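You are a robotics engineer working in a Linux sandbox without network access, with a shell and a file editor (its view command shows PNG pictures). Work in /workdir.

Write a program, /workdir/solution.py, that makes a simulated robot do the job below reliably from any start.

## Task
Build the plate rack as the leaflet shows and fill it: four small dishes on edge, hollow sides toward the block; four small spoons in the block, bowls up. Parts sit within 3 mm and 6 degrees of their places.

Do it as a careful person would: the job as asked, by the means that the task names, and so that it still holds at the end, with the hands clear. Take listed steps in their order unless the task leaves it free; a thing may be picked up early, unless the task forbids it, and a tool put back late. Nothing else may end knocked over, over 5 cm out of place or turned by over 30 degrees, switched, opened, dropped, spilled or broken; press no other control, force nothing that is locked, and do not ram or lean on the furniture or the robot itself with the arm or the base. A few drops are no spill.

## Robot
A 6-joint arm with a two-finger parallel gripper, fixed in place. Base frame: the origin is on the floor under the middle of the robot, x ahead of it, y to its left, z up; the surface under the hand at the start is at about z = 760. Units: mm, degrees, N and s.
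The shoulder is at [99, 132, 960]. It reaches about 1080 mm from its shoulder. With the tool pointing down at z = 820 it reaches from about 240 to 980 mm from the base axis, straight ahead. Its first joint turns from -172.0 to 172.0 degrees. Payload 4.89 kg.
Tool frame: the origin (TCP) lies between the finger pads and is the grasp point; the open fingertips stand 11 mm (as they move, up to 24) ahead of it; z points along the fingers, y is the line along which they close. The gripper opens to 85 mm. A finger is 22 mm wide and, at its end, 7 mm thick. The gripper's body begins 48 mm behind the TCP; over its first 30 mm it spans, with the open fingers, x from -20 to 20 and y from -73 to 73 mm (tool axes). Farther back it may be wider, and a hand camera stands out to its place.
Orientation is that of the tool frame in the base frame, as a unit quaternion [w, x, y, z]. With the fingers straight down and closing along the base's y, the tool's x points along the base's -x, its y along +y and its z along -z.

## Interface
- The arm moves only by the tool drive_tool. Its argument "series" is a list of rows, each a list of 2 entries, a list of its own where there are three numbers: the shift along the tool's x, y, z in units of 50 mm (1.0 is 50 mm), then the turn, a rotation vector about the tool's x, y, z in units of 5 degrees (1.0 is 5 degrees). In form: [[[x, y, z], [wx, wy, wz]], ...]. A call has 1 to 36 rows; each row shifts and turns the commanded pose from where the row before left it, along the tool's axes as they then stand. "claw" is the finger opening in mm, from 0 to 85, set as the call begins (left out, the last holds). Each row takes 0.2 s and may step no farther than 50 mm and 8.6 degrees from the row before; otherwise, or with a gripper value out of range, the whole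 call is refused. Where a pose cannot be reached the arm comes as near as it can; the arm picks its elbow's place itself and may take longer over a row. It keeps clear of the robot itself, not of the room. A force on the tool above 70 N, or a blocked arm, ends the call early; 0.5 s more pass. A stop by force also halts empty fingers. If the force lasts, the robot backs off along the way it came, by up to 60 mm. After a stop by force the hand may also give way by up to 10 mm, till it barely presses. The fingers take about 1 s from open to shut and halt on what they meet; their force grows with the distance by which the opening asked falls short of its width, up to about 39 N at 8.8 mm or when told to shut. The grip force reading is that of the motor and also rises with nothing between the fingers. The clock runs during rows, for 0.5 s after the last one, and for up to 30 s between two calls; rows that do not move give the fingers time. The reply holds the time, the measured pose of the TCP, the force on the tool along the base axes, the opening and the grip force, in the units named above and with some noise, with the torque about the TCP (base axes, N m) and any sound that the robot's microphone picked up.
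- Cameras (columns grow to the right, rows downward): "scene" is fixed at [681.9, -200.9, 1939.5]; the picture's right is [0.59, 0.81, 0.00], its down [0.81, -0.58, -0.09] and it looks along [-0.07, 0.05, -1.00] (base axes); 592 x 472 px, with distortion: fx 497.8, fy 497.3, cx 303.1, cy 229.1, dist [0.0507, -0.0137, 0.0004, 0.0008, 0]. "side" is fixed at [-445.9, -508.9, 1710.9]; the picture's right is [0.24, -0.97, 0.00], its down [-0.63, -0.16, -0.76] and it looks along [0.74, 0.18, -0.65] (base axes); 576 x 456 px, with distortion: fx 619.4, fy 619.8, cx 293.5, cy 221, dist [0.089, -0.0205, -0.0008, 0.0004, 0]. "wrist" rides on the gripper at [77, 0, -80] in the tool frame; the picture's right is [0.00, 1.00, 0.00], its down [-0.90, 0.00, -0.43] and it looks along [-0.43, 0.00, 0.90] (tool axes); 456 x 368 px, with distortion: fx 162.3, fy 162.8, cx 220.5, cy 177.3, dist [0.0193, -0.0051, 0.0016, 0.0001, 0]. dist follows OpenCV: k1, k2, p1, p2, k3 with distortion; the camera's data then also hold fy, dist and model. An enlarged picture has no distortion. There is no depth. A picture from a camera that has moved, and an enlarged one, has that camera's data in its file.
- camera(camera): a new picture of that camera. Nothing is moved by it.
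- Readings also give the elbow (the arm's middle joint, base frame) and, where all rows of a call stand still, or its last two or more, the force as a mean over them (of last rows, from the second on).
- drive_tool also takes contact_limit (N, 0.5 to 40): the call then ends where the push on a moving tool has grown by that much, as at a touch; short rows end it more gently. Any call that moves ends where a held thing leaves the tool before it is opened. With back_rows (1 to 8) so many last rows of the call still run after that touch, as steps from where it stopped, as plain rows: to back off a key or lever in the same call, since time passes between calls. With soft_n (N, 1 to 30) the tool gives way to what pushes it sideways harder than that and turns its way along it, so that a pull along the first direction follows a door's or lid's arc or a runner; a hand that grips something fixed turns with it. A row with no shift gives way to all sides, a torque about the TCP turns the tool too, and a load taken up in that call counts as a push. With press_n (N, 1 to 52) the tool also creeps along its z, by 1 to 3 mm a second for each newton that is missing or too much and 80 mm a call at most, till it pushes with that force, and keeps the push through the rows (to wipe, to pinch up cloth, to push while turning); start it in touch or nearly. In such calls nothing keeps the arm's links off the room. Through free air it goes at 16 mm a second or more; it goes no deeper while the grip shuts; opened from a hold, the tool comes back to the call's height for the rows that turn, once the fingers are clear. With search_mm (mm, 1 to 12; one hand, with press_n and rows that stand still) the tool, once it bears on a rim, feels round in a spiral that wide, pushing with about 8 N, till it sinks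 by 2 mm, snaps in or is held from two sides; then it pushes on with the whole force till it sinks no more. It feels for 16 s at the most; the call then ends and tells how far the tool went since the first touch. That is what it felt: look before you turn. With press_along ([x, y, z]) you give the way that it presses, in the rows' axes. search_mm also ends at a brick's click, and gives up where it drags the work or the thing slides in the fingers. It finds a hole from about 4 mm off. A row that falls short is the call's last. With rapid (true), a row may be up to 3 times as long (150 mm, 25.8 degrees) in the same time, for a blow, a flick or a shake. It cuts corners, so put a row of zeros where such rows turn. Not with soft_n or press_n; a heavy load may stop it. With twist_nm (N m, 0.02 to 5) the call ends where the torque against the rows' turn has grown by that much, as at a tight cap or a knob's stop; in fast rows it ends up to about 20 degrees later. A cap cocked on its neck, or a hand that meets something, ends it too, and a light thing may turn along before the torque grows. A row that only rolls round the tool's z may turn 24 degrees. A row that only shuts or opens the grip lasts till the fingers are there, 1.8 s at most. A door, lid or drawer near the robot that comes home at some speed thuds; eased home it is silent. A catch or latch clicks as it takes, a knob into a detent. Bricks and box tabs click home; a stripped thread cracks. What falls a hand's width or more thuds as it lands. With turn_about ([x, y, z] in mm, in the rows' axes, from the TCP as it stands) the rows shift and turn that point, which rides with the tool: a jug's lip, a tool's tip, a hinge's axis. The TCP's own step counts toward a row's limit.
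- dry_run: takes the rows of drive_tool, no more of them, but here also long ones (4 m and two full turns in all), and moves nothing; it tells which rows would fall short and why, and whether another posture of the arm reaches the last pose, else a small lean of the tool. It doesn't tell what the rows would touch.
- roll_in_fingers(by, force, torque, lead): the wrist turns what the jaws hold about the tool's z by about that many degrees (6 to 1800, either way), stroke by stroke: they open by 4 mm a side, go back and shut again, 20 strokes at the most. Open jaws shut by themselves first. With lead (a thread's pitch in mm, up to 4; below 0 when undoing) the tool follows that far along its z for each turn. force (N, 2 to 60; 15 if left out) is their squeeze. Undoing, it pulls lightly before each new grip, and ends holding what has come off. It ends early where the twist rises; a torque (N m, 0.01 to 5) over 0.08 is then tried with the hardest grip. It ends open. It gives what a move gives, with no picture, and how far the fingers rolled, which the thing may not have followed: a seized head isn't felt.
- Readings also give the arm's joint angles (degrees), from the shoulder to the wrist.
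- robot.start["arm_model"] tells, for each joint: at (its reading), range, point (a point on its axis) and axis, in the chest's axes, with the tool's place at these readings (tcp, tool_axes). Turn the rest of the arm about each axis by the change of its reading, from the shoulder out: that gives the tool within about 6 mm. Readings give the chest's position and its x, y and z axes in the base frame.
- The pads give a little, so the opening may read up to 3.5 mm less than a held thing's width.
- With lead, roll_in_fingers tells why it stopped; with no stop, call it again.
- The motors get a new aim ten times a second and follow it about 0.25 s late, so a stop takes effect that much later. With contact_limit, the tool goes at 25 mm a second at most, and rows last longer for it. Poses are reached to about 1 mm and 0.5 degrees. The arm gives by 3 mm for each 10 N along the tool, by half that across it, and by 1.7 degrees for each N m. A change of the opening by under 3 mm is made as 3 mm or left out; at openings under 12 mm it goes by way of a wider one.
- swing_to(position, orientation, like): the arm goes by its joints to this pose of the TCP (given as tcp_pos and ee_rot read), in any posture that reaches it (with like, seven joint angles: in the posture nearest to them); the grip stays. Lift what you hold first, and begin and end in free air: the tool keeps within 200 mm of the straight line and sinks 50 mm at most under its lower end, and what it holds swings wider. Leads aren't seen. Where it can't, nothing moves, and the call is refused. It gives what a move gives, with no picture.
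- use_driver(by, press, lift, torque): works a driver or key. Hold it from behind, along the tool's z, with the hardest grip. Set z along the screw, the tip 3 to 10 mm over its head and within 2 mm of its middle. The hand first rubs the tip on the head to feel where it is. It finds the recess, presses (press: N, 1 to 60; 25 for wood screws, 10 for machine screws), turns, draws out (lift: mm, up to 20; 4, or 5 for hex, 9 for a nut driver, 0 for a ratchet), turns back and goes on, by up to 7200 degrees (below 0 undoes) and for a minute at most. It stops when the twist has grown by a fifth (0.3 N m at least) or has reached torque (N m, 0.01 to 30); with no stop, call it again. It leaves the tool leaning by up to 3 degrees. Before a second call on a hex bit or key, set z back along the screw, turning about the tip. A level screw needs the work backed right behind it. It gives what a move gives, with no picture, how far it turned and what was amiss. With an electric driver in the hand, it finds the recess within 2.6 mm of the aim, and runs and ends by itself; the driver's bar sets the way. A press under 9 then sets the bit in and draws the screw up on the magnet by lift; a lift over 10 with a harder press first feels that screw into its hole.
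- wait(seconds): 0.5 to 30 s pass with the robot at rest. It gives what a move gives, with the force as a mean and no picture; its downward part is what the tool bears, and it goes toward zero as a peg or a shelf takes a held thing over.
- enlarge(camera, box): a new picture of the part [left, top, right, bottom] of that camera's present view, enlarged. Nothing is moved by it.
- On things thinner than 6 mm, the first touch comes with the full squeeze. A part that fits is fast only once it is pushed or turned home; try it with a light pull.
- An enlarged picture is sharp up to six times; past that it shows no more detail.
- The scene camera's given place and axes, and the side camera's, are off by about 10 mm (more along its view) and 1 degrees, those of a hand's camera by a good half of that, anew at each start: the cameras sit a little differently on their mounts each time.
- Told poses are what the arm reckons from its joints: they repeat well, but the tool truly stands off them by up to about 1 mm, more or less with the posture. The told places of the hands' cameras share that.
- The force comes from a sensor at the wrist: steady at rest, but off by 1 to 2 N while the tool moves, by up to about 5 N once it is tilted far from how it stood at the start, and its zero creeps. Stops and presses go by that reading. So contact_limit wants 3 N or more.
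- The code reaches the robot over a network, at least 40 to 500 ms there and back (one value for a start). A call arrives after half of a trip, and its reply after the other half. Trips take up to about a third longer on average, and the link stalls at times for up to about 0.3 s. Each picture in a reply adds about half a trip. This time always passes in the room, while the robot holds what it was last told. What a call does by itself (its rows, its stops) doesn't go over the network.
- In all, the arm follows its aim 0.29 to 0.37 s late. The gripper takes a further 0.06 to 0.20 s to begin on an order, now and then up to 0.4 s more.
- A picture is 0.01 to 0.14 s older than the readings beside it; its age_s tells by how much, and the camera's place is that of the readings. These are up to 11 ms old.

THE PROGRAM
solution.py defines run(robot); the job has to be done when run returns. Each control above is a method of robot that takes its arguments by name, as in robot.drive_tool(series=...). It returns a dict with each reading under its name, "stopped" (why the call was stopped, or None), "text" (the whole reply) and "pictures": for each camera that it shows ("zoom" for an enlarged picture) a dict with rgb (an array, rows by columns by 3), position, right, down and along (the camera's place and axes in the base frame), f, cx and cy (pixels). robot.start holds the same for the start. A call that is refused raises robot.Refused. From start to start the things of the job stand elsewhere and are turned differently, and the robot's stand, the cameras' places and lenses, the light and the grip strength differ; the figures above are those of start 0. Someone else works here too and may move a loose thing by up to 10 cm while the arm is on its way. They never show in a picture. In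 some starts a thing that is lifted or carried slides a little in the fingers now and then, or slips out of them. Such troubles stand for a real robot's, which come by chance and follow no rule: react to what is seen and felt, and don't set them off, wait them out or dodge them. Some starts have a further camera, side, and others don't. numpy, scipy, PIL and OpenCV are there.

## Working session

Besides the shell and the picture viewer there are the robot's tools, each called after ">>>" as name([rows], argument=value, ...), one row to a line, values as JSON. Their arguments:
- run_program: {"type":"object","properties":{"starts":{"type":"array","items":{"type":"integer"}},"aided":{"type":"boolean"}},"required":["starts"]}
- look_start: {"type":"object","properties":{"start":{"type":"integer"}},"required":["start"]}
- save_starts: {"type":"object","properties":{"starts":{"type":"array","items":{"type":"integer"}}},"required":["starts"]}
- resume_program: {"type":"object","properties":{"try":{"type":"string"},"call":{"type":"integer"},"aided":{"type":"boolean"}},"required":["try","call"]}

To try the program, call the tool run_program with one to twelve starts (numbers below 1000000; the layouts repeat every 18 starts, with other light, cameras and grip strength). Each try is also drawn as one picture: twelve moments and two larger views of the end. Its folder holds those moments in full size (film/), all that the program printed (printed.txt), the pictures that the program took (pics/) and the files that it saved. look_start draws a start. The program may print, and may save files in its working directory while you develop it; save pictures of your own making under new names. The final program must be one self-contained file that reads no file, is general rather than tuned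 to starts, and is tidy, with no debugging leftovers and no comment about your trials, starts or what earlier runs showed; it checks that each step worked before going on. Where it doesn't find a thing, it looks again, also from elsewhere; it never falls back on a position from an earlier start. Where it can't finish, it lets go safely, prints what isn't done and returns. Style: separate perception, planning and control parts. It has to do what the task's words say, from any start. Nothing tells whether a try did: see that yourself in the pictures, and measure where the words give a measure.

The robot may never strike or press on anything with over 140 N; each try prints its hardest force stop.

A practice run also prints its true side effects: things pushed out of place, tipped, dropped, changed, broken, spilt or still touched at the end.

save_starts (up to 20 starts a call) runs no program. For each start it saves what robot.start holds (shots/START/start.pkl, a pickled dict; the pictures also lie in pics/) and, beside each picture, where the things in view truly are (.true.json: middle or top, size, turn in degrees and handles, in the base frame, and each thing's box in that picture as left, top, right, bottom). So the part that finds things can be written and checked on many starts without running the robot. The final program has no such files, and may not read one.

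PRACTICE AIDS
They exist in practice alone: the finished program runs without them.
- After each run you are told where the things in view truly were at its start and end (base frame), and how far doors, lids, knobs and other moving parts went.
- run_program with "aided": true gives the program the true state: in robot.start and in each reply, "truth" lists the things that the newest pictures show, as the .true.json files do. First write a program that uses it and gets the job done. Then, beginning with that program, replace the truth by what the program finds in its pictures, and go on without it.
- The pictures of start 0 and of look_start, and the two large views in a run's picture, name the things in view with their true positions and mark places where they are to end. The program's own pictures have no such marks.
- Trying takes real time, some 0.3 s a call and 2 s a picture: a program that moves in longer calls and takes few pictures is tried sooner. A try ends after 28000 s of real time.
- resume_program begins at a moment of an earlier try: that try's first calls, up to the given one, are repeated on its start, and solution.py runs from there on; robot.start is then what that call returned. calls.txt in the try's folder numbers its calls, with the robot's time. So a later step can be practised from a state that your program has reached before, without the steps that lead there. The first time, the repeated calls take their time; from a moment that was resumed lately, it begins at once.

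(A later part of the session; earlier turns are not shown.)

```bash
cd /workdir; ls; ls src dev; wc -l src/*.py; cat dev/mk.sh; cat dev/hooks.py
```

```text
dev
mont.py
pics
runs
shots
solution.py
src
start0
tab.py
dev:
ba.py
body10.py
body11.py
cal3.pkl
e1.py
e10.py
e11.py
e12.py
e13.py
e14.py
e2.py
e3.py
e4.py
e5.py
e6.py
e7.py
e8.py
e9.py
embed.py
feas.py
fit.py
he0.npy
head.py
hooks.py
kin.py
lib0.py
lib1.py
mk.sh
none.py
ortho.py
t1.py
t10.py
t11.py
t12.py
t13.py
t14.py
t15.py
t16.py
t17.py
t18.py
t19.py
t2.py
t20.py
t21.py
t22.py
t23.py
t24.py
t25.py
t26.py
t27.py
t3.py
t4.py
t5.py
t6.py
t7.py
t8.py
t9.py
tools.py

src:
00_geometry.py
10_parts.py
15_hand.py
20_perception.py
22_search.py
30_planning.py
40_control.py
50_scout.py
60_build.py
  108 src/00_geometry.py
  173 src/10_parts.py
   21 src/15_hand.py
  171 src/20_perception.py
  201 src/22_search.py
  340 src/30_planning.py
  149 src/40_control.py
  186 src/50_scout.py
  186 src/60_build.py
 1535 total
#!/bin/bash
# dev/mk.sh experiment.py : all of src, hooks, then the experiment's run()
cd /workdir
(cat src/[0-9]*.py dev/hooks.py; cat $1) > solution.py && python3 -c "import solution"


import pickle,sys,time
np.set_printoptions(precision=2,suppress=True,linewidth=170)
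U=unit([-1,-1,0]); V=unit([1,-1,0])
STUCK=[]; LOG=[]; DBG=[]; ARM=[None]
def dbg(*a): DBG.append('t%.0f '%(ARM[0].reading['clock'] if ARM[0] else 0)+' '.join(str(x) for x in a))
_look=Camera.look
def look(self,points=None):
    v=_look(self,points); v.clock=self.arm.reading['clock']; v.fits=[]; v.index=len(LOG); v.caller=sys._getframe(1).f_code.co_name; v.caller=sys._getframe(2).f_code.co_name if v.caller=='view_load' else v.caller; LOG.append(v); return v
Camera.look=look
_init=Arm.__init__
def init(self,robot): _init(self,robot); ARM[0]=self
Arm.__init__=init
NAMES={id(k.outline):k.name for k in (BASE,LEAFLET,DIVIDER,BLOCK,DISH,SPOON)}
_fit=fit
def fit(views,outline,guess,*a,**k):
    r=_fit(views,outline,guess,*a,**k); who=sys._getframe(1).f_code.co_name
    if who not in('find','sight_holes') and who!='attempt':
        for v in views:
            if hasattr(v,'fits') and len(v.fits)<40: v.fits.append((outline,r.pose,r.quality))
        E=inverse(guess)@r.pose
        dbg('  fit',who,NAMES.get(id(outline),len(outline)),[getattr(v,'index','') for v in views],'q%.2f n%d'%(r.quality,r.shown),E[:3,3],rotation_vector(E))
    return r
_find=find
def find(survey,kind,table,count,*a):
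    t=time.process_time(); r=_find(survey,kind,table,count,*a)
    dbg('  find',kind.name,'%.1fs'%(time.process_time()-t),' '.join('%.2f(%d,%d,%d)'%(f.quality,*f.pose[:3,3]) for f in r[:count+1])); return r
_cal=calibrate
def calibrate(s,b):
    r=_cal(s,b); E=inverse(HAND_CAMERA)@r[0]; dbg('calibrated',[len(x[2]) for x in s],E[:3,3],rotation_vector(E),'base',r[1][:3,3],'%.2f'%bearing(r[1][:3,0]),'err %.2f'%r[2]); return r
def say(a,t=''):
    r=a.reading; dbg(t,np.array(r['tcp_pos']),'F',r.get('mean force',r['wrist_force']),'w',r['width'],('force' if 'as much as was asked' in (r['stopped'] or '') else r['stopped'] or ''),r.get('sound',''))
_follow=Arm.follow
def follow(self,poses,**k):
    r=_follow(self,poses,**k)
    if (not r and 'contact_limit' not in k and 'search_mm' not in k) or self.reading.get('sound'): say(self,'  stop '+str(k))
    return r
Arm.follow=follow
_cf=Arm.can_follow
def can_follow(self,poses):
    r=_cf(self,poses)
    if not r: dbg('dry run refused',poses[-1][:3,3])
    return r
Arm.can_follow=can_follow
_go=Pilot.go
def go(self,goal,*a,**k):
    r=_go(self,goal,*a,**k)
    if not r: dbg('no route',sys._getframe(1).f_code.co_name,goal[:3,3],'%.0f %.0f'%(self.planner.clearance(self.arm.aim,self.extras()),self.planner.clearance(goal,self.extras()))); STUCK.append(([tuple(x) for x in self.bench.solids()],self.arm.aim,goal,self.extras(*a)))
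    return r
Pilot.go=go
def save_log():
    pickle.dump(STUCK,open('stuck.pkl','wb'))
    pickle.dump([{k:x for k,x in v.__dict__.items() if k!='slopes'} for v in LOG],open('log.pkl','wb'))
    open('debug.txt','w').write('\n'.join(DBG)+'\n')
_creep=Arm.creep
def creep(self,goal,*a,**k):
    r=_creep(self,goal,*a,**k); dbg('  creep',r,self.tool[:3,3]-goal[:3,3],'rot',rotation_vector(self.tool@inverse(goal)),'F',self.reading['wrist_force']); return r
Arm.creep=creep
_grip=Arm.grip
def grip(self,o): _grip(self,o); say(self,'grip %g'%o)
Arm.grip=grip
for _n in ('pick','deliver','release','recover'):
    def _wrap(f,n):
        def g(self,*a,**k):
            dbg('==',n,a[0].kind.name if a else '','w',self.arm.opening); return f(self,*a,**k)
        return g
    setattr(Builder,_n,_wrap(getattr(Builder,_n),_n))
_run=run
def run(robot):
    try: _run(robot)
    finally: save_log()
_fl=fit_held
def fit_held(view,kind,where,pivot,play):
    r=_fl(view,kind,where,pivot,play); E=inverse(where)@r.pose; dbg('  load [%d] q%.2f'%(view.index,r.quality),apply(E,pivot)-pivot,rotation_vector(E))
    view.fits[:]=[(held_outline(kind,apply(inverse(r.pose),view.eye[:3,3])),r.pose,r.quality)]; return r
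_search=Arm.search
def search(self,*a): p=self.tool[:3,3]; _search(self,*a); dbg('  search',self.tool[:3,3]-p)
Arm.search=search
_print=print
def print(*a): dbg('!!',*a); _print('t%.0f'%ARM[0].reading['clock'],*a)
```

```bash
cd /workdir; cat src/00_geometry.py src/10_parts.py src/15_hand.py
```

```text
"""Builds the plate rack of the leaflet and fills it with four dishes and four spoons.

Lengths are in mm, angles in degrees, forces in N.  A pose is a 4 x 4 matrix; without
further words it is given in the robot's base frame.
"""
import itertools
from functools import cached_property
from typing import Callable, NamedTuple

import cv2
import numpy as np
from scipy import fft, ndimage
from scipy.optimize import least_squares
from scipy.spatial.transform import Rotation

TABLE = 760

# ----------------------------------------------------------------------------------------
# Geometry
# ----------------------------------------------------------------------------------------

EX, EY, UP = np.eye(3)


def unit(vector):
    vector = np.asarray(vector, float)
    return vector / np.linalg.norm(vector, axis=-1, keepdims=True)


def pose(rotation=np.eye(3), place=(0, 0, 0)):
    result = np.eye(4)
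    result[:3, :3] = rotation
    result[:3, 3] = place
    return result


def rotation(vector):
    """The matrix of a rotation vector in degrees."""
    return cv2.Rodrigues(np.radians(np.asarray(vector, float)))[0]


def rotation_vector(matrix):
    return Rotation.from_matrix(matrix[:3, :3]).as_rotvec(degrees=True)


def shift(*vector):
    return pose(place=np.ravel(vector))


def turn(axis, degrees):
    return pose(rotation(unit(axis) * degrees))


def nudge(six):
    """The pose of three shifts and a rotation vector."""
    return pose(rotation(six[3:]), six[:3])


def inverse(a):
    return pose(a[:3, :3].T, -a[:3, :3].T @ a[:3, 3])


def apply(a, points):
    return np.asarray(points, float) @ a[:3, :3].T + a[:3, 3]


def frame(place, z, x):
    """A pose whose z axis is z and whose x axis is as near to x as can be."""
    z = unit(z)
    x = unit(np.asarray(x, float) - z * np.dot(x, z))
    return pose(np.c_[x, np.cross(z, x), z], place)


def heading(degrees):
    return np.array([np.cos(np.radians(degrees)), np.sin(np.radians(degrees)), 0.0])


def bearing(vector):
    return np.degrees(np.arctan2(vector[1], vector[0]))


def level(vector):
    return unit([vector[0], vector[1], 0.0])


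def angle_between(a, b):
    return np.degrees(np.arccos(np.clip(np.dot(unit(a), unit(b)), -1, 1)))


def apart(a, b):
    """The distance and the angle between two poses."""
    return np.linalg.norm(a[:3, 3] - b[:3, 3]), np.linalg.norm(rotation_vector(inverse(a) @ b))


def blend(a, b, share):
    spin = rotation_vector(inverse(a) @ b)
    return pose(a[:3, :3] @ rotation(spin * share), a[:3, 3] + share * (b[:3, 3] - a[:3, 3]))


def corners(*ranges):
    return np.array(list(itertools.product(*ranges)), float)


def line(a, b, step, spin):
    """Poses from a to b that are at most this step and this turn apart."""
    distance, angle = apart(a, b)
    count = int(max(1, np.ceil(distance / step), np.ceil(angle / spin)))
    return [blend(a, b, (i + 1) / count) for i in range(count)]


# ----------------------------------------------------------------------------------------
# The parts: their outlines, their bulk and their places on the rack
# ----------------------------------------------------------------------------------------
# An outline has one row for each spot on an edge: place, direction, and a wire's radius.


def polyline(points, step, radius=0.0, closed=False):
    points, rows = np.asarray(points, float), []
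    for a, b in zip(points, np.roll(points, -1, 0) if closed else points[1:]):
        count = max(1, round(np.linalg.norm(b - a) / step))
        rows += [np.r_[a + (b - a) * (i + 0.5) / count, unit(b - a), radius] for i in range(count)]
    return np.array(rows)


def arc(centre, first, second, count, begin=0, end=360, radius=0.0):
    """Part of the ellipse with the half axes first and second."""
    angles = np.radians(begin + (np.arange(count) + 0.5) / count * (end - begin))[:, None]
    cos, sin = np.cos(angles), np.sin(angles)
    return np.c_[centre + cos * first + sin * second, unit(cos * second - sin * first), np.full(count, radius)]


def rectangle(centre, half_x, half_y, step):
    signs = np.array([[-1, -1, 0], [1, -1, 0], [1, 1, 0], [-1, 1, 0]])
    return polyline(centre + signs * [half_x, half_y, 0], step, closed=True)


def moved_outline(a, rows):
    return np.c_[apply(a, rows[:, :3]), rows[:, 3:6] @ a[:3, :3].T, rows[:, 6]]


def balls(points, radius):
    return np.c_[points, np.full(len(points), float(radius))]


def beads(a, b, count, radius):
    return balls(np.linspace(a, b, count), radius)


def moved_balls(a, spheres):
    return np.c_[apply(a, spheres[:, :3]), spheres[:, 3]]


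class Solid(NamedTuple):
    """A box, or a cylinder about z if it is a disc."""
    pose: np.ndarray
    half: tuple
    disc: bool = False


class Kind:
    """A kind of thing: its outline, solids for when it stands, and balls for when it is carried."""

    def __init__(self, name, outline, solids, spheres=None, twin=None):
        self.name, self.outline, self.solids, self.balls = name, outline, solids, spheres
        self.twins = [np.eye(4)] if twin is None else [np.eye(4), turn(twin, 180)]
        self.middle = (outline[:, :3].min(0) + outline[:, :3].max(0)) / 2
        self.normal = np.linalg.svd(outline[:, :3] - outline[:, :3].mean(0), full_matrices=False)[2][2]

    def hull(self, where, margin=0.0):
        """The corners of a box round a thing of this kind."""
        points = self.outline[:, :3]
        return apply(where, corners(*zip(points.min(0) - margin, points.max(0) + margin)))

    def bulk(self, where):
        return [solid._replace(pose=where @ solid.pose) for solid in self.solids]


# The base: origin in the middle of its top, x toward the dowels.
BASE_HEIGHT, HOLE_Y, HOLE_RADIUS, HOLE_DEPTH, DOWEL_X, DOWEL_HEIGHT = 20, 58, 3.2, 14, 90, 12
DIVIDER_ROW = (-125, -95, -65, -35, -5)
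HOLES = corners(DIVIDER_ROW, [-HOLE_Y, HOLE_Y], [0])
BASE = Kind('base', rectangle((0, 0, 0), 150, 75, 7), [Solid(shift(0, 0, -6), (150, 75, 14))], twin=UP)


def base_silhouette(eye):
    """The base's outline from an eye given in its axes: where a side shows, its lower edge."""
    rows = BASE.outline.copy()
    rows[((eye - rows[:, :3]) * np.cross(rows[:, 3:6], UP)).sum(1) > 0, 2] -= BASE_HEIGHT
    return rows


# A divider: origin in the middle of its top bar, x along the bar, legs down.
WIRE, LEG, CROSSBAR = 2.8, 127, 78
DIVIDER = Kind('divider', np.r_[
    polyline([[-48, 0, 0], [48, 0, 0]], 5, WIRE),
    polyline([[-54, 0, -CROSSBAR], [54, 0, -CROSSBAR]], 6, WIRE),
    polyline([[-58, 0, -11], [-58, 0, 5 - LEG]], 6, WIRE),
    polyline([[58, 0, -11], [58, 0, 5 - LEG]], 6, WIRE),
    arc([48, 0, -10], 10 * EX, 10 * UP, 3, 0, 90, WIRE),
    arc([-48, 0, -10], 10 * EX, 10 * UP, 3, 90, 180, WIRE)],
    [Solid(shift(0, 0, -62), (61, 3, 65))],
    balls(corners([-58, -29, 0, 29, 58], [0], [0, -25, -50, -75, -100, -122]), 5), UP)
SOCKETS = Solid(shift(0, 0, -118), (70, 18, 10))

# The block: origin in the middle of its top, x along its row of slots.
BLOCK_HEIGHT, BLOCK_WIDTH, SLOT_DEPTH = 60, 40, 44
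SLOT_ROW = (-45, -15, 15, 45)
BLOCK = Kind('block', np.concatenate(
    [rectangle((0, 0, 0), 60, 20, 4)] + [rectangle((x, 0, 0), 2.5, 6.3, 3) for x in SLOT_ROW]),
    [Solid(shift(0, 0, -30), (60, 20, 30))],
    balls(corners([-52, -26, 0, 26, 52], [-12, 12], [-8, -30, -52]), 12), UP)

# A dish: origin in the middle of its rim, z out of the hollow.
RIM, BRIM, FLOOR, DISH_HEIGHT = 70.5, 58.5, 51, 18
DISH = Kind('dish', arc([0, 0, -0.7], 69.8 * EX, 69.8 * EY, 90),
            [Solid(shift(0, 0, -9), (RIM, RIM, 9), True)],
            np.r_[balls(arc([0, 0, -2], 66 * EX, 66 * EY, 20)[:, :3], 6),
                  balls(arc([0, 0, -10], 44 * EX, 44 * EY, 12)[:, :3], 10)])


def dish_profile(eye):
    """What shows of a dish from an eye in its rim's plane, given in its axes: its wall's sides and its floor."""
    facing, half = bearing(eye), np.degrees(np.arccos(BRIM / np.hypot(*eye[:2])))
    walls = [polyline([BRIM * heading(degrees) - 1.5 * UP, FLOOR * heading(degrees) - DISH_HEIGHT * UP], 1.5)[1:-1]
             for degrees in (facing - half, facing + half)]
    return np.concatenate(walls + [arc(-DISH_HEIGHT * UP, FLOOR * EX, FLOOR * EY, 24, facing - half + 12, facing + half - 12)])


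# A spoon: origin in its middle, x toward the bowl, z across its flat.
SPOON_END, HANDLE_WIDTH, BOWL = 68, 11, ([47.7, 0, 1.1], 20.4 * EX, 13.1 * EY)
SPOON = Kind('spoon', np.concatenate(
    [polyline([[30, 3.5 * s, 1], [-12, 5.5 * s, 1], [-65.5, 5.5 * s, 1], [-68, 3.5 * s, 1], [-68, 0, 1]], 3)
     for s in (1, -1)] + [arc(*BOWL, 28, -155, 155)]),
    [Solid(shift(-19, 0, 0), (49, 5.5, 1.5)), Solid(shift(48.5, 0, 0), (19.5, 13, 3))],
    np.r_[balls(corners(range(-63, 40, 14), [0], [0]), 6), balls(corners([42, 56], [0], [0]), 13)], EX)

# What shows of a spoon between the fingers: the handle's two ends and the shoulders of the bowl.
HELD_SPOON = np.concatenate(
    [polyline(np.multiply(points, [1, side, 1]), step) for side in (1, -1) for points, step in (
        ([[-36, 5.5, 1], [-65.5, 5.5, 1]], 2), ([[-68, 3.5, 1], [-68, 0, 1]], 0.8),
        ([[10, 4.45, 1], [26, 3.7, 1]], 2), ([[30, 2.5, 1], [30, 0, 1]], 0.8))]
    + [arc(*BOWL, 4, *ends) for ends in ((143, 160), (-160, -143))])

# The leaflet on its stand: origin in the middle of its foot, x to its right, y toward its back.
# Its outline is the boldest of its print: the base in the plan view and in the six pictures.
SHEET, LEAFLET_HEIGHT = turn(EX, 60), 266
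PICTURED_BASES = ((-138.5, 171, 1), (-38, 150.5, 1), (63, 158, 1), (163.5, 149.5, 1), (-139, 25, 1), (-7.5, 19, 1.5))
LEAFLET = Kind('leaflet', moved_outline(SHEET, np.concatenate(
    [rectangle((126, 70.3, 0), 25.8, 51.6, 6)]
    + [polyline([x, y, 0] + size * np.array([[-57.7, 33, 0], [0, 0, 0], [33.5, 14.2, 0]]), 6)
       for x, y, size in PICTURED_BASES])),
    [Solid(SHEET @ shift(0, 154, -3), (214, 154, 6)), Solid(shift(0, 170, 110), (210, 40, 110))])


class Place:
    """Where on the base the leaflet wants a part, and the height below which it is hidden there."""

    def __init__(self, kind, where, sunk=0):
        self.kind, self.pose, self.sunk = kind, where, sunk


# The leaflet's steps, in their order.
STEPS = [
    [Place(DIVIDER, frame([x, 0, LEG - HOLE_DEPTH], UP, EY)) for x in DIVIDER_ROW],
    [Place(BLOCK, frame([DOWEL_X, 0, BLOCK_HEIGHT], UP, EY))],
    [Place(DISH, frame([x + 22.7, 0, RIM], EX, UP)) for x in DIVIDER_ROW[:-1]],
    [Place(SPOON, frame([DOWEL_X, y, BLOCK_HEIGHT - SLOT_DEPTH + SPOON_END], EY, UP), BLOCK_HEIGHT) for y in SLOT_ROW]]


def above(height, where, rows):
    """The rows of an outline that lie above a height when it has that pose."""
    return rows[apply(where, rows[:, :3])[:, 2] > height]


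def rack_outline(built, eye):
    """What shows well of the rack from an eye given in the base's axes: base, free holes and block."""
    parts = [base_silhouette(eye)]
    for place in STEPS[0]:
        if place not in built:
            parts += [arc([place.pose[0, 3], y, 0], HOLE_RADIUS * EX, HOLE_RADIUS * EY, 8) for y in (-HOLE_Y, HOLE_Y)]
    return np.concatenate(parts + [moved_outline(built[place], BLOCK.outline) for place in STEPS[1] if place in built])


# ----------------------------------------------------------------------------------------
# The hand, in the tool's axes
# ----------------------------------------------------------------------------------------

TOOL_DOWN = pose(np.diag([-1.0, 1.0, -1.0]))
HAND_CAMERA = frame([77, 0, -80], [-0.4305, 0, 0.9026], EY)
PALM = np.r_[beads([0, 0, -262], [0, 0, -92], 8, 43),
             beads([0, -48, -66], [0, 48, -66], 7, 23),
             beads([0, -22, -38], [0, 22, -38], 3, 17),
             beads([45, 0, -118], [80, 0, -92], 2, 32)]


def fingertip(opening):
    """How far the fingertips stand ahead of the tool's origin: they swing on links."""
    return np.sqrt(57.5 ** 2 - (opening / 2 - 5.6) ** 2) - 32.9


def fingers(opening):
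    return balls(corners([-5, 5], [-opening / 2 - 5, opening / 2 + 5], fingertip(opening) - np.arange(8, 50, 12)), 8.5)
```

```bash
cd /workdir; cat src/20_perception.py src/22_search.py
```

```text
# ----------------------------------------------------------------------------------------
# Perception: cameras, and outlines fitted to the edges in their pictures
# ----------------------------------------------------------------------------------------


def sample(image, pixels):
    pixels = pixels.astype(np.float32)
    return cv2.remap(image, pixels[..., 0], pixels[..., 1], cv2.INTER_LINEAR, borderMode=cv2.BORDER_CONSTANT)


def gradients(rgb):
    """The slopes of brightness and colour along a picture's columns and rows."""
    light = np.sqrt(cv2.GaussianBlur(rgb.astype(np.float32), (0, 0), 0.8) + 4)
    mix = (2 * light - light.mean(2, keepdims=True)) / np.float32(np.sqrt(3))
    return [cv2.Sobel(mix, cv2.CV_32F, dx, 1 - dx, ksize=3) / 8 for dx in (1, 0)]


class View:
    """A picture with its camera's pose; one from the hand also knows the tool's pose and opening."""

    def __init__(self, picture, eye, tool=None, opening=None):
        self.rgb = np.ascontiguousarray(np.asarray(picture['rgb'])[..., :3])
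        self.eye, self.tool, self.opening = eye, tool, opening
        self.size = np.array(self.rgb.shape[1::-1])
        self.focal = np.array([picture['f'], picture.get('fy', picture['f'])])
        self.centre = np.array([picture['cx'], picture['cy']])
        self.lens = np.asarray(picture.get('dist', np.zeros(5)), float)

    @cached_property
    def slopes(self):
        return gradients(self.rgb)

    def project(self, points):
        local = apply(inverse(self.eye), points)
        flat = local[..., :2] / np.maximum(local[..., 2:], 1.0)
        if self.lens.any():
            k1, k2, p1, p2, k3 = self.lens
            x, y = flat[..., 0], flat[..., 1]
            square = np.minimum(x * x + y * y, 4.0)
            gain = 1 + square * (k1 + square * (k2 + square * k3))
            flat = np.stack([x * gain + 2 * p1 * x * y + p2 * (square + 2 * x * x),
                             y * gain + 2 * p2 * x * y + p1 * (square + 2 * y * y)], -1)
        return self.centre + self.focal * flat

    def on_plane(self, pixels, plane):
        """Where the pixels' rays meet the x-y plane of a pose."""
        flat = (np.atleast_2d(pixels) - self.centre) / self.focal
        if self.lens.any():
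            flat = cv2.undistortPoints(flat[:, None], np.eye(3), self.lens)[:, 0]
        rays = np.c_[flat, np.ones(len(flat))] @ self.eye[:3, :3].T
        lengths = (plane[:3, 3] - self.eye[:3, 3]) @ plane[:3, 2] / (rays @ plane[:3, 2])
        return self.eye[:3, 3] + rays * lengths[:, None]

    def shows(self, points):
        """Which points are in the picture and not behind the fingers."""
        pixels = self.project(points)
        shown = (pixels > 2).all(-1) & (pixels < self.size - 3).all(-1)
        shown &= unit(points - self.eye[:3, 3]) @ self.eye[:3, 2] > 0.3
        if self.opening is None:
            return shown
        local, eye = (apply(inverse(self.tool), p) for p in (points, self.eye[:3, 3]))
        for x in (13, 6, 0, -6, -12):
            share = (x - eye[0]) / np.minimum(local[..., 0] - eye[0], -1e-6)
            crossing = eye + share[..., None] * (local - eye)
            back = fingertip(self.opening) - crossing[..., 2]
            aside = np.abs(crossing[..., 1]) - self.opening / 2
            thickness = np.interp(back, [6, 8, 36, 42, 50], [9.5, 16, 18, 40, 70])
            shown &= ~((share < 1) & (back > -2) & (aside < thickness) & ((aside > -1.5) | (back > 36)))
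        return shown


def edge_strength(slopes, normals, floor=0.15):
    """From 0 to 1, how clearly the slopes run across an edge and not along it."""
    slope_x, slope_y = slopes
    x, y = normals[..., :1], normals[..., 1:]
    across = np.linalg.norm(slope_x * x + slope_y * y, axis=-1)
    along = np.linalg.norm(slope_y * x - slope_x * y, axis=-1)
    excess = np.maximum(across - along, 0)
    return 0.9 * excess ** 2 / (excess ** 2 + floor ** 2) + 0.1 * np.minimum(excess, 1)


def nearby_edges(view, rows, reach, keep=5):
    """For the shown rows of a placed outline: which they are, the way across them, and the
    offsets and strengths of the best edges along that way."""
    points, tangents, radii = rows[:, :3], rows[:, 3:6], rows[:, 6:]
    across = np.cross(tangents, unit(points - view.eye[:3, 3]))
    sines = np.linalg.norm(across, axis=1)
    across /= sines[:, None] + 1e-9
    shown = (sines > 0.12) & view.shows(points + across * radii) & view.shows(points - across * radii)
    points, tangents, radii, across = points[shown], tangents[shown], radii[shown], across[shown]
    if not shown.any():
        return shown, across, np.zeros((0, keep)), np.zeros((0, keep))
    pixels = view.project(points)
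    along = unit(view.project(points + 0.1 * tangents) - pixels)[:, None]
    normals = along[..., ::-1] * [1, -1]
    scales = ((view.project(points + 0.1 * across) - pixels) * normals[:, 0]).sum(1, keepdims=True) / 0.1
    step = min(0.7 / np.median(np.abs(scales)), reach / 3)
    offsets = np.arange(-np.ceil(reach / step) - 1, np.ceil(reach / step) + 2) * step

    def slopes(aside):
        spots = pixels[:, None] + (scales * (offsets + aside))[..., None] * normals
        return np.array([sum(sample(slope, spots + k * along) for k in (-2, 0, 2)) / 3 for slope in view.slopes])

    if radii.any():
        left, right = slopes(radii), slopes(-radii)
        profile = np.sqrt(edge_strength(left, normals) * edge_strength(right, normals))
        profile = np.minimum(profile, edge_strength((left - right) / 2, normals))
    else:
        profile = edge_strength(slopes(0), normals)
    before, here, after = profile[:, :-2], profile[:, 1:-1], profile[:, 2:]
    peaks = np.where((here > before) & (here >= after), here, 0)
    best = np.argsort(-peaks * (1 - 0.2 * np.abs(offsets[1:-1]) / reach), axis=1)[:, :keep]
    before, here, after, peaks = (np.take_along_axis(a, best, 1) for a in (before, here, after, peaks))
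    between = np.clip(0.5 * (before - after) / np.minimum(before - 2 * here + after, -1e-9), -0.5, 0.5)
    return shown, across, offsets[1:-1][best] + step * between, peaks


class Fit(NamedTuple):
    """A pose, how well the shown outline lies on edges there (0 to 1), and how much of it was shown."""
    pose: np.ndarray
    quality: float
    shown: int


def fit(views, outline, guess, spread, reaches=(8, 3, 1.5), tolerance=0.5, about=None):
    """Moves an outline onto the pictures' edges.

    The spread tells how far the guess may be off, as three shifts and three turns in the axes
    of the pose 'about' (the guess itself if there is none).
    """
    about = guess if about is None else about
    own, lengthwise = inverse(about) @ guess, np.abs(outline[:, 3]) > 0.7
    outline = moved_outline(own, outline)
    basis = np.diag(np.asarray(spread, float))[np.asarray(spread) > 0]
    state, identity, chance = np.zeros(len(basis)), np.eye(len(basis)), np.random.default_rng(0)
    for reach in reaches:
        rows = moved_outline(about @ nudge(state @ basis), outline)
        motions = np.stack([apply(about @ nudge((state + 1e-3 * e) @ basis), outline[:, :3]) - rows[:, :3]
                            for e in identity], -1) / 1e-3
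        found = [nearby_edges(view, rows, reach) for view in views]
        slopes = np.concatenate([np.einsum('ni,nik->nk', across, motions[shown]) for shown, across, _, _ in found])
        offsets = np.concatenate([edges[2] for edges in found]) + (slopes @ state)[:, None]
        weights = np.concatenate([edges[3] for edges in found])
        if len(slopes) < 8 or weights.sum() < 1:
            return Fit(guess, 0.0, len(slopes))

        def support(states, width):
            return weights * np.exp(-0.5 * (((states @ slopes.T)[:, :, None] - offsets) / width) ** 2)

        def merit(states, width):
            return support(states, width).max(2).sum(1) - (states ** 2).sum(1)

        width, states = max(tolerance, reach / 10), state[None]
        if reach != reaches[-1]:
            picks = chance.choice(offsets.size, (500, len(basis)), p=(weights / weights.sum()).ravel())
            a, b = slopes[picks // offsets.shape[1]], offsets.ravel()[picks][..., None]
            drawn = np.linalg.solve(a.transpose(0, 2, 1) @ a + identity * width ** 2, a.transpose(0, 2, 1) @ b)
            states = np.r_[states, drawn[..., 0]]
            states = states[np.argsort(-merit(states, 2 * width))[:24]]
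        for soft in width * np.array([2, 1.5, 1, 1, 1, 1]):
            backing = support(states, soft)
            weight, offset = backing.max(2), offsets[np.arange(len(offsets)), backing.argmax(2)]
            normal = (slopes.T * weight[:, None]) @ slopes + 2 * soft ** 2 * identity
            states = np.linalg.solve(normal, ((weight * offset) @ slopes)[..., None])[..., 0]
        state = states[np.argmax(merit(states, width))]
    backing = support(state[None], width).max(2)[0]
    lengthwise = np.concatenate([lengthwise[edges[0]] for edges in found])
    shares = [backing[group].mean() for group in (lengthwise, ~lengthwise) if group.sum() >= 4]
    return Fit(about @ nudge(state @ basis) @ own, len(shares) / np.sum(1 / np.maximum(shares, 1e-6)), len(slopes))


class Survey:
    """Pictures laid onto level planes round a spot, where outlines are sought at any place and turn."""

    CELL = 2.5

    def __init__(self, views, centre, radius):
        self.views, self.spectra = views, {}
        self.count = fft.next_fast_len(int(2 * radius / self.CELL))
        self.corner = np.asarray(centre[:2], float) - self.count * self.CELL / 2

    def spectrum(self, height):
        """The transform of the edges on one plane, as complex numbers with twice their direction."""
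        if height not in self.spectra:
            few = self.count // 6
            steps = ((np.arange(few) + 0.5) * self.count / few - 0.5) * self.CELL
            x, y = np.meshgrid(self.corner[0] + steps, self.corner[1] + steps)
            points = np.dstack([x, y, np.full_like(x, height)])
            total, cover = np.zeros((self.count, self.count), np.complex64), 0.15
            for view in self.views:
                squareness = unit(view.eye[:3, 3] - points)[..., 2]
                pixels, weight = (cv2.resize(a.astype(np.float32), total.shape)
                                  for a in (view.project(points), view.shows(points) * squareness ** 3))
                slope_x, slope_y = gradients(sample(view.rgb, pixels))
                field = (slope_x + 1j * slope_y) ** 2 @ np.ones(3, np.float32)
                total += weight * field / (np.abs(field) + 0.03)
                cover += weight
            self.spectra[height] = fft.fft2(total / cover)
        return self.spectra[height]

    def candidates(self, outline, rest, turns, count):
        """The likeliest poses of an outline that lies as 'rest' tells, turned about the vertical.

        Edges that run on beyond the outline's ends count against it.
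        """
        rows = moved_outline(rest, outline)
        rows = rows[np.abs(rows[:, 5]) < 0.9]
        heights = np.round(np.round((rows[:, 2] - rest[2, 3]) / 12) * 12 + rest[2, 3])
        length, scores = np.ptp(rows[:, 0]) + 8, []
        for degrees in turns:
            product = 0
            for height in np.unique(heights):
                template = np.zeros((self.count, self.count), np.complex64)
                for offset, weight in ((0, 1), (length, -0.25), (-length, -0.25)):
                    layer = moved_outline(turn(UP, degrees) @ shift(offset, 0, 0), rows[heights == height])
                    cells = np.round(layer[:, :2] / self.CELL).astype(int) % self.count
                    np.add.at(template, (cells[:, 1], cells[:, 0]), weight * (layer[:, 4] - 1j * layer[:, 3]) ** 2)
                product = product + self.spectrum(height) * fft.fft2(template).conj()
            scores.append(fft.ifft2(product).real)
        scores = np.array(scores)
        best = scores.max(0)
        peaks = np.argwhere(best == ndimage.maximum_filter(best, 9))
        peaks = peaks[np.argsort(-best[tuple(peaks.T)])[:count]]
        return [shift(*self.corner + self.CELL * np.array([column, row]), 0)
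                @ turn(UP, turns[scores[:, row, column].argmax()]) @ rest for row, column in peaks]


class Lie(NamedTuple):
    """A way to lie on the table: the pose above it, the turns to try, how loosely the pose holds,
    and the least quality of a true fit."""
    pose: np.ndarray
    turns: range
    spread: tuple
    least: float


LIES = {
    BASE: [Lie(shift(0, 0, BASE_HEIGHT), range(0, 180, 3), (4, 4, 0, 0, 0, 2), 0.45)],
    LEAFLET: [Lie(np.eye(4), range(0, 360, 3), (5, 5, 0, 0, 0, 2), 0.45)],
    DIVIDER: [Lie(shift(0, 0, 134), range(0, 180, 5), (4, 4, 3, 3, 1, 2), 0.35)],
    BLOCK: [Lie(shift(0, 0, 64), range(0, 180, 5), (4, 4, 4, 4, 4, 3), 0.52)],
    DISH: [Lie(shift(0, 0, 25), range(1), (8, 8, 4, 6, 6, 0), 0.48)],
    SPOON: [Lie(shift(0, 0, 19), range(0, 360, 5), (4, 3, 3, 0, 2, 3), 0.55)]}


def find(survey, kind, table, count, lies=None):
    """The best fits of a kind of thing in a survey, the surest first, none of them twice.

    Pictures that show an outline edge on are left out: there it fits any long edge.
    """
    results = []
    for lie in lies or LIES[kind]:
        for guess in survey.candidates(kind.outline, shift(0, 0, table) @ lie.pose, lie.turns, 2 * count + 6):
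            points = apply(guess, kind.outline[:, :3])
            views = [view for view in survey.views if view.shows(points).mean() > 0.3
                     and abs(unit(apply(inverse(guess), view.eye[:3, 3]) - kind.middle) @ kind.normal) > 0.11]
            if len(views) >= 2:
                result = fit(views, kind.outline, guess, lie.spread, (2 * lie.spread[0] + 2, 5, 3), 1.2)
                quality = result.quality / (1 + 0.3 * len(points) / max(result.shown, 1))
                if quality > lie.least:
                    results.append(result._replace(quality=quality))
    found, room = [], 0.7 * np.ptp(kind.outline[:, 1]) + 8
    for result in sorted(results, key=lambda result: -result.quality):
        if all(np.linalg.norm(result.pose[:2, 3] - other.pose[:2, 3]) > room for other in found):
            found.append(result)
    return found


def fit_rack(views, base, built):
    """The base near the pose that it had."""
    outline = rack_outline(built, apply(inverse(base), np.mean([view.eye[:3, 3] for view in views], axis=0)))
    return fit(views, outline, base, (3, 3, 0, 0, 0, 1))


def held_outline(kind, eye):
    """What shows of a thing in the fingers, from an eye given in its axes."""
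    return dish_profile(eye) if kind is DISH else HELD_SPOON if kind is SPOON else kind.outline


def fit_held(view, kind, where, pivot, play):
    """The pose of a thing in the fingers; if it is not near where it sat, it is sought further off."""
    about, play = where @ shift(pivot), np.array(play)

    def attempt(slip, spread, reaches):
        guess = about @ nudge(slip) @ inverse(about) @ where
        return fit([view], held_outline(kind, apply(inverse(guess), view.eye[:3, 3])), guess, spread, reaches, about=about)

    best = attempt(np.zeros(6), play, (8, 3, 1.5))
    if best.quality < 0.42:
        slips = [np.eye(6)[axis] * degrees for axis in (3, 4, 5) if play[axis] > 1.5 for degrees in range(-48, 49, 12)]
        wide = max((attempt(slip, play * np.where(play > 0.6, 3, 1), (20, 8, 3, 1.5)) for slip in slips),
                   key=lambda result: result.quality * np.sqrt(min(result.shown / max(best.shown, 1), 1)))
        best = wide if wide.quality > best.quality + 0.1 else best
    return best


def stands(views, place, bench):
    """How well the views show a part in its place on the rack, where it may lean a little."""
    where, kind = bench.base @ bench.built[place], place.kind
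    rows = above(bench.base[2, 3] + (RIM if kind is DISH else place.sunk), where, kind.outline)
    foot = pose(bench.base[:3, :3], [*where[:2, 3], bench.base[2, 3] + place.sunk])
    return fit(views, rows, where, (3 if kind is DISH else 1.5, 1.5, 1.5, 2.5, 2.5, 2), (12, 5, 2), 0.7, about=foot).quality


class Sighting(NamedTuple):
    """The bare base in a picture: its pose, the holes that show, and their middles in that picture."""
    view: View
    pose: np.ndarray
    holes: np.ndarray
    pixels: np.ndarray


def sight_base(view, spot):
    """Seeks the pattern of the base's holes among the dark dots on the level plane round a spot."""
    reach = 330
    origin = spot - [reach, reach, 0]
    cells = np.dstack([*np.meshgrid(*[np.arange(2 * reach)] * 2), np.zeros((2 * reach, 2 * reach))])
    flat = sample(view.rgb, view.project(origin + cells))
    ground = cv2.medianBlur(flat, 21).astype(np.float32) + 1
    wood = (ground[..., 0] > 1.5 * ground[..., 2]).astype(np.float32)
    dark = wood * np.maximum(1 - flat[..., 0] / ground[..., 0], 0)
    dots = cv2.GaussianBlur(dark, (0, 0), 2) - cv2.GaussianBlur(dark, (0, 0), 4)
    peaks = (dots == ndimage.maximum_filter(dots, 13)) & (dots > 0.03)
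    spots = cells[peaks] @ [1, 1j, 0]
    first, second = np.nonzero(np.abs(np.abs(spots - spots[:, None]) / (2 * HOLE_Y) - 1) < 0.06)
    if not 0 < len(first) < 30000:
        return None
    factors = (spots[second] - spots[first]) / (2j * HOLE_Y)
    origins = (spots[first] + spots[second]) / 2 - factors * DIVIDER_ROW[2]

    def read(image, points):
        places = origins[:, None] + factors[:, None] * (points @ [1, 1j, 0])
        return ndimage.map_coordinates(image, [places.imag, places.real], order=1), places

    hits, places = read(np.exp(-(ndimage.distance_transform_edt(~peaks) / 5) ** 2), HOLES)
    wooden = read(wood, corners([-125, -80, -35, 40, 90, 135], [-20, 20], [0]))[0].mean(1)
    best = np.argmax(hits.mean(1) + 0.4 * wooden)
    seen = hits[best] > 0.4
    if seen.sum() < 9 or wooden[best] < 0.6:
        return None
    middles = np.array([dot_middle(dark, [place.real, place.imag]) for place in places[best, seen]])
    where = frame(origin + [origins[best].real, origins[best].imag, 0], UP, [factors[best].real, factors[best].imag, 0])
    return Sighting(view, where, HOLES[seen], view.project(origin + np.c_[middles, np.zeros(len(middles))]))


def dot_middle(dark, middle):
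    offsets = np.dstack(np.meshgrid(*[np.linspace(-8, 8, 33)] * 2))
    for radius in (8, 6, 5, 5):
        patch = sample(dark, middle + offsets) * (np.linalg.norm(offsets, axis=2) < radius)
        weight = np.clip(patch / (patch.max() + 1e-9), 0.25, 0.65) - 0.25
        middle = middle + np.einsum('ij,ijk->k', weight, offsets) / (weight.sum() + 1e-9)
    return middle


def calibrate(sightings, base):
    """The camera's mount and the base's pose that explain the holes in several views, and the error left."""
    def poses(state):
        return HAND_CAMERA @ nudge(state[:6]), base @ nudge([*state[6:9], 0, 0, state[9]])

    def errors(state):
        mount, where = poses(state)
        parts = [state[:6] / [30, 30, 30, 5, 5, 5], state[8:9] / 3]
        for view, _, holes, pixels in sightings:
            view.eye = view.tool @ mount
            distance = np.linalg.norm(view.eye[:3, 3] - apply(where, holes.mean(0)))
            parts.append(((view.project(apply(where, holes)) - pixels) * distance / view.focal).ravel())
        return np.concatenate(parts)

    state = least_squares(errors, least_squares(errors, np.zeros(10)).x, loss='soft_l1', f_scale=0.3).x
    return *poses(state), np.percentile(np.abs(errors(state)), 90)
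```

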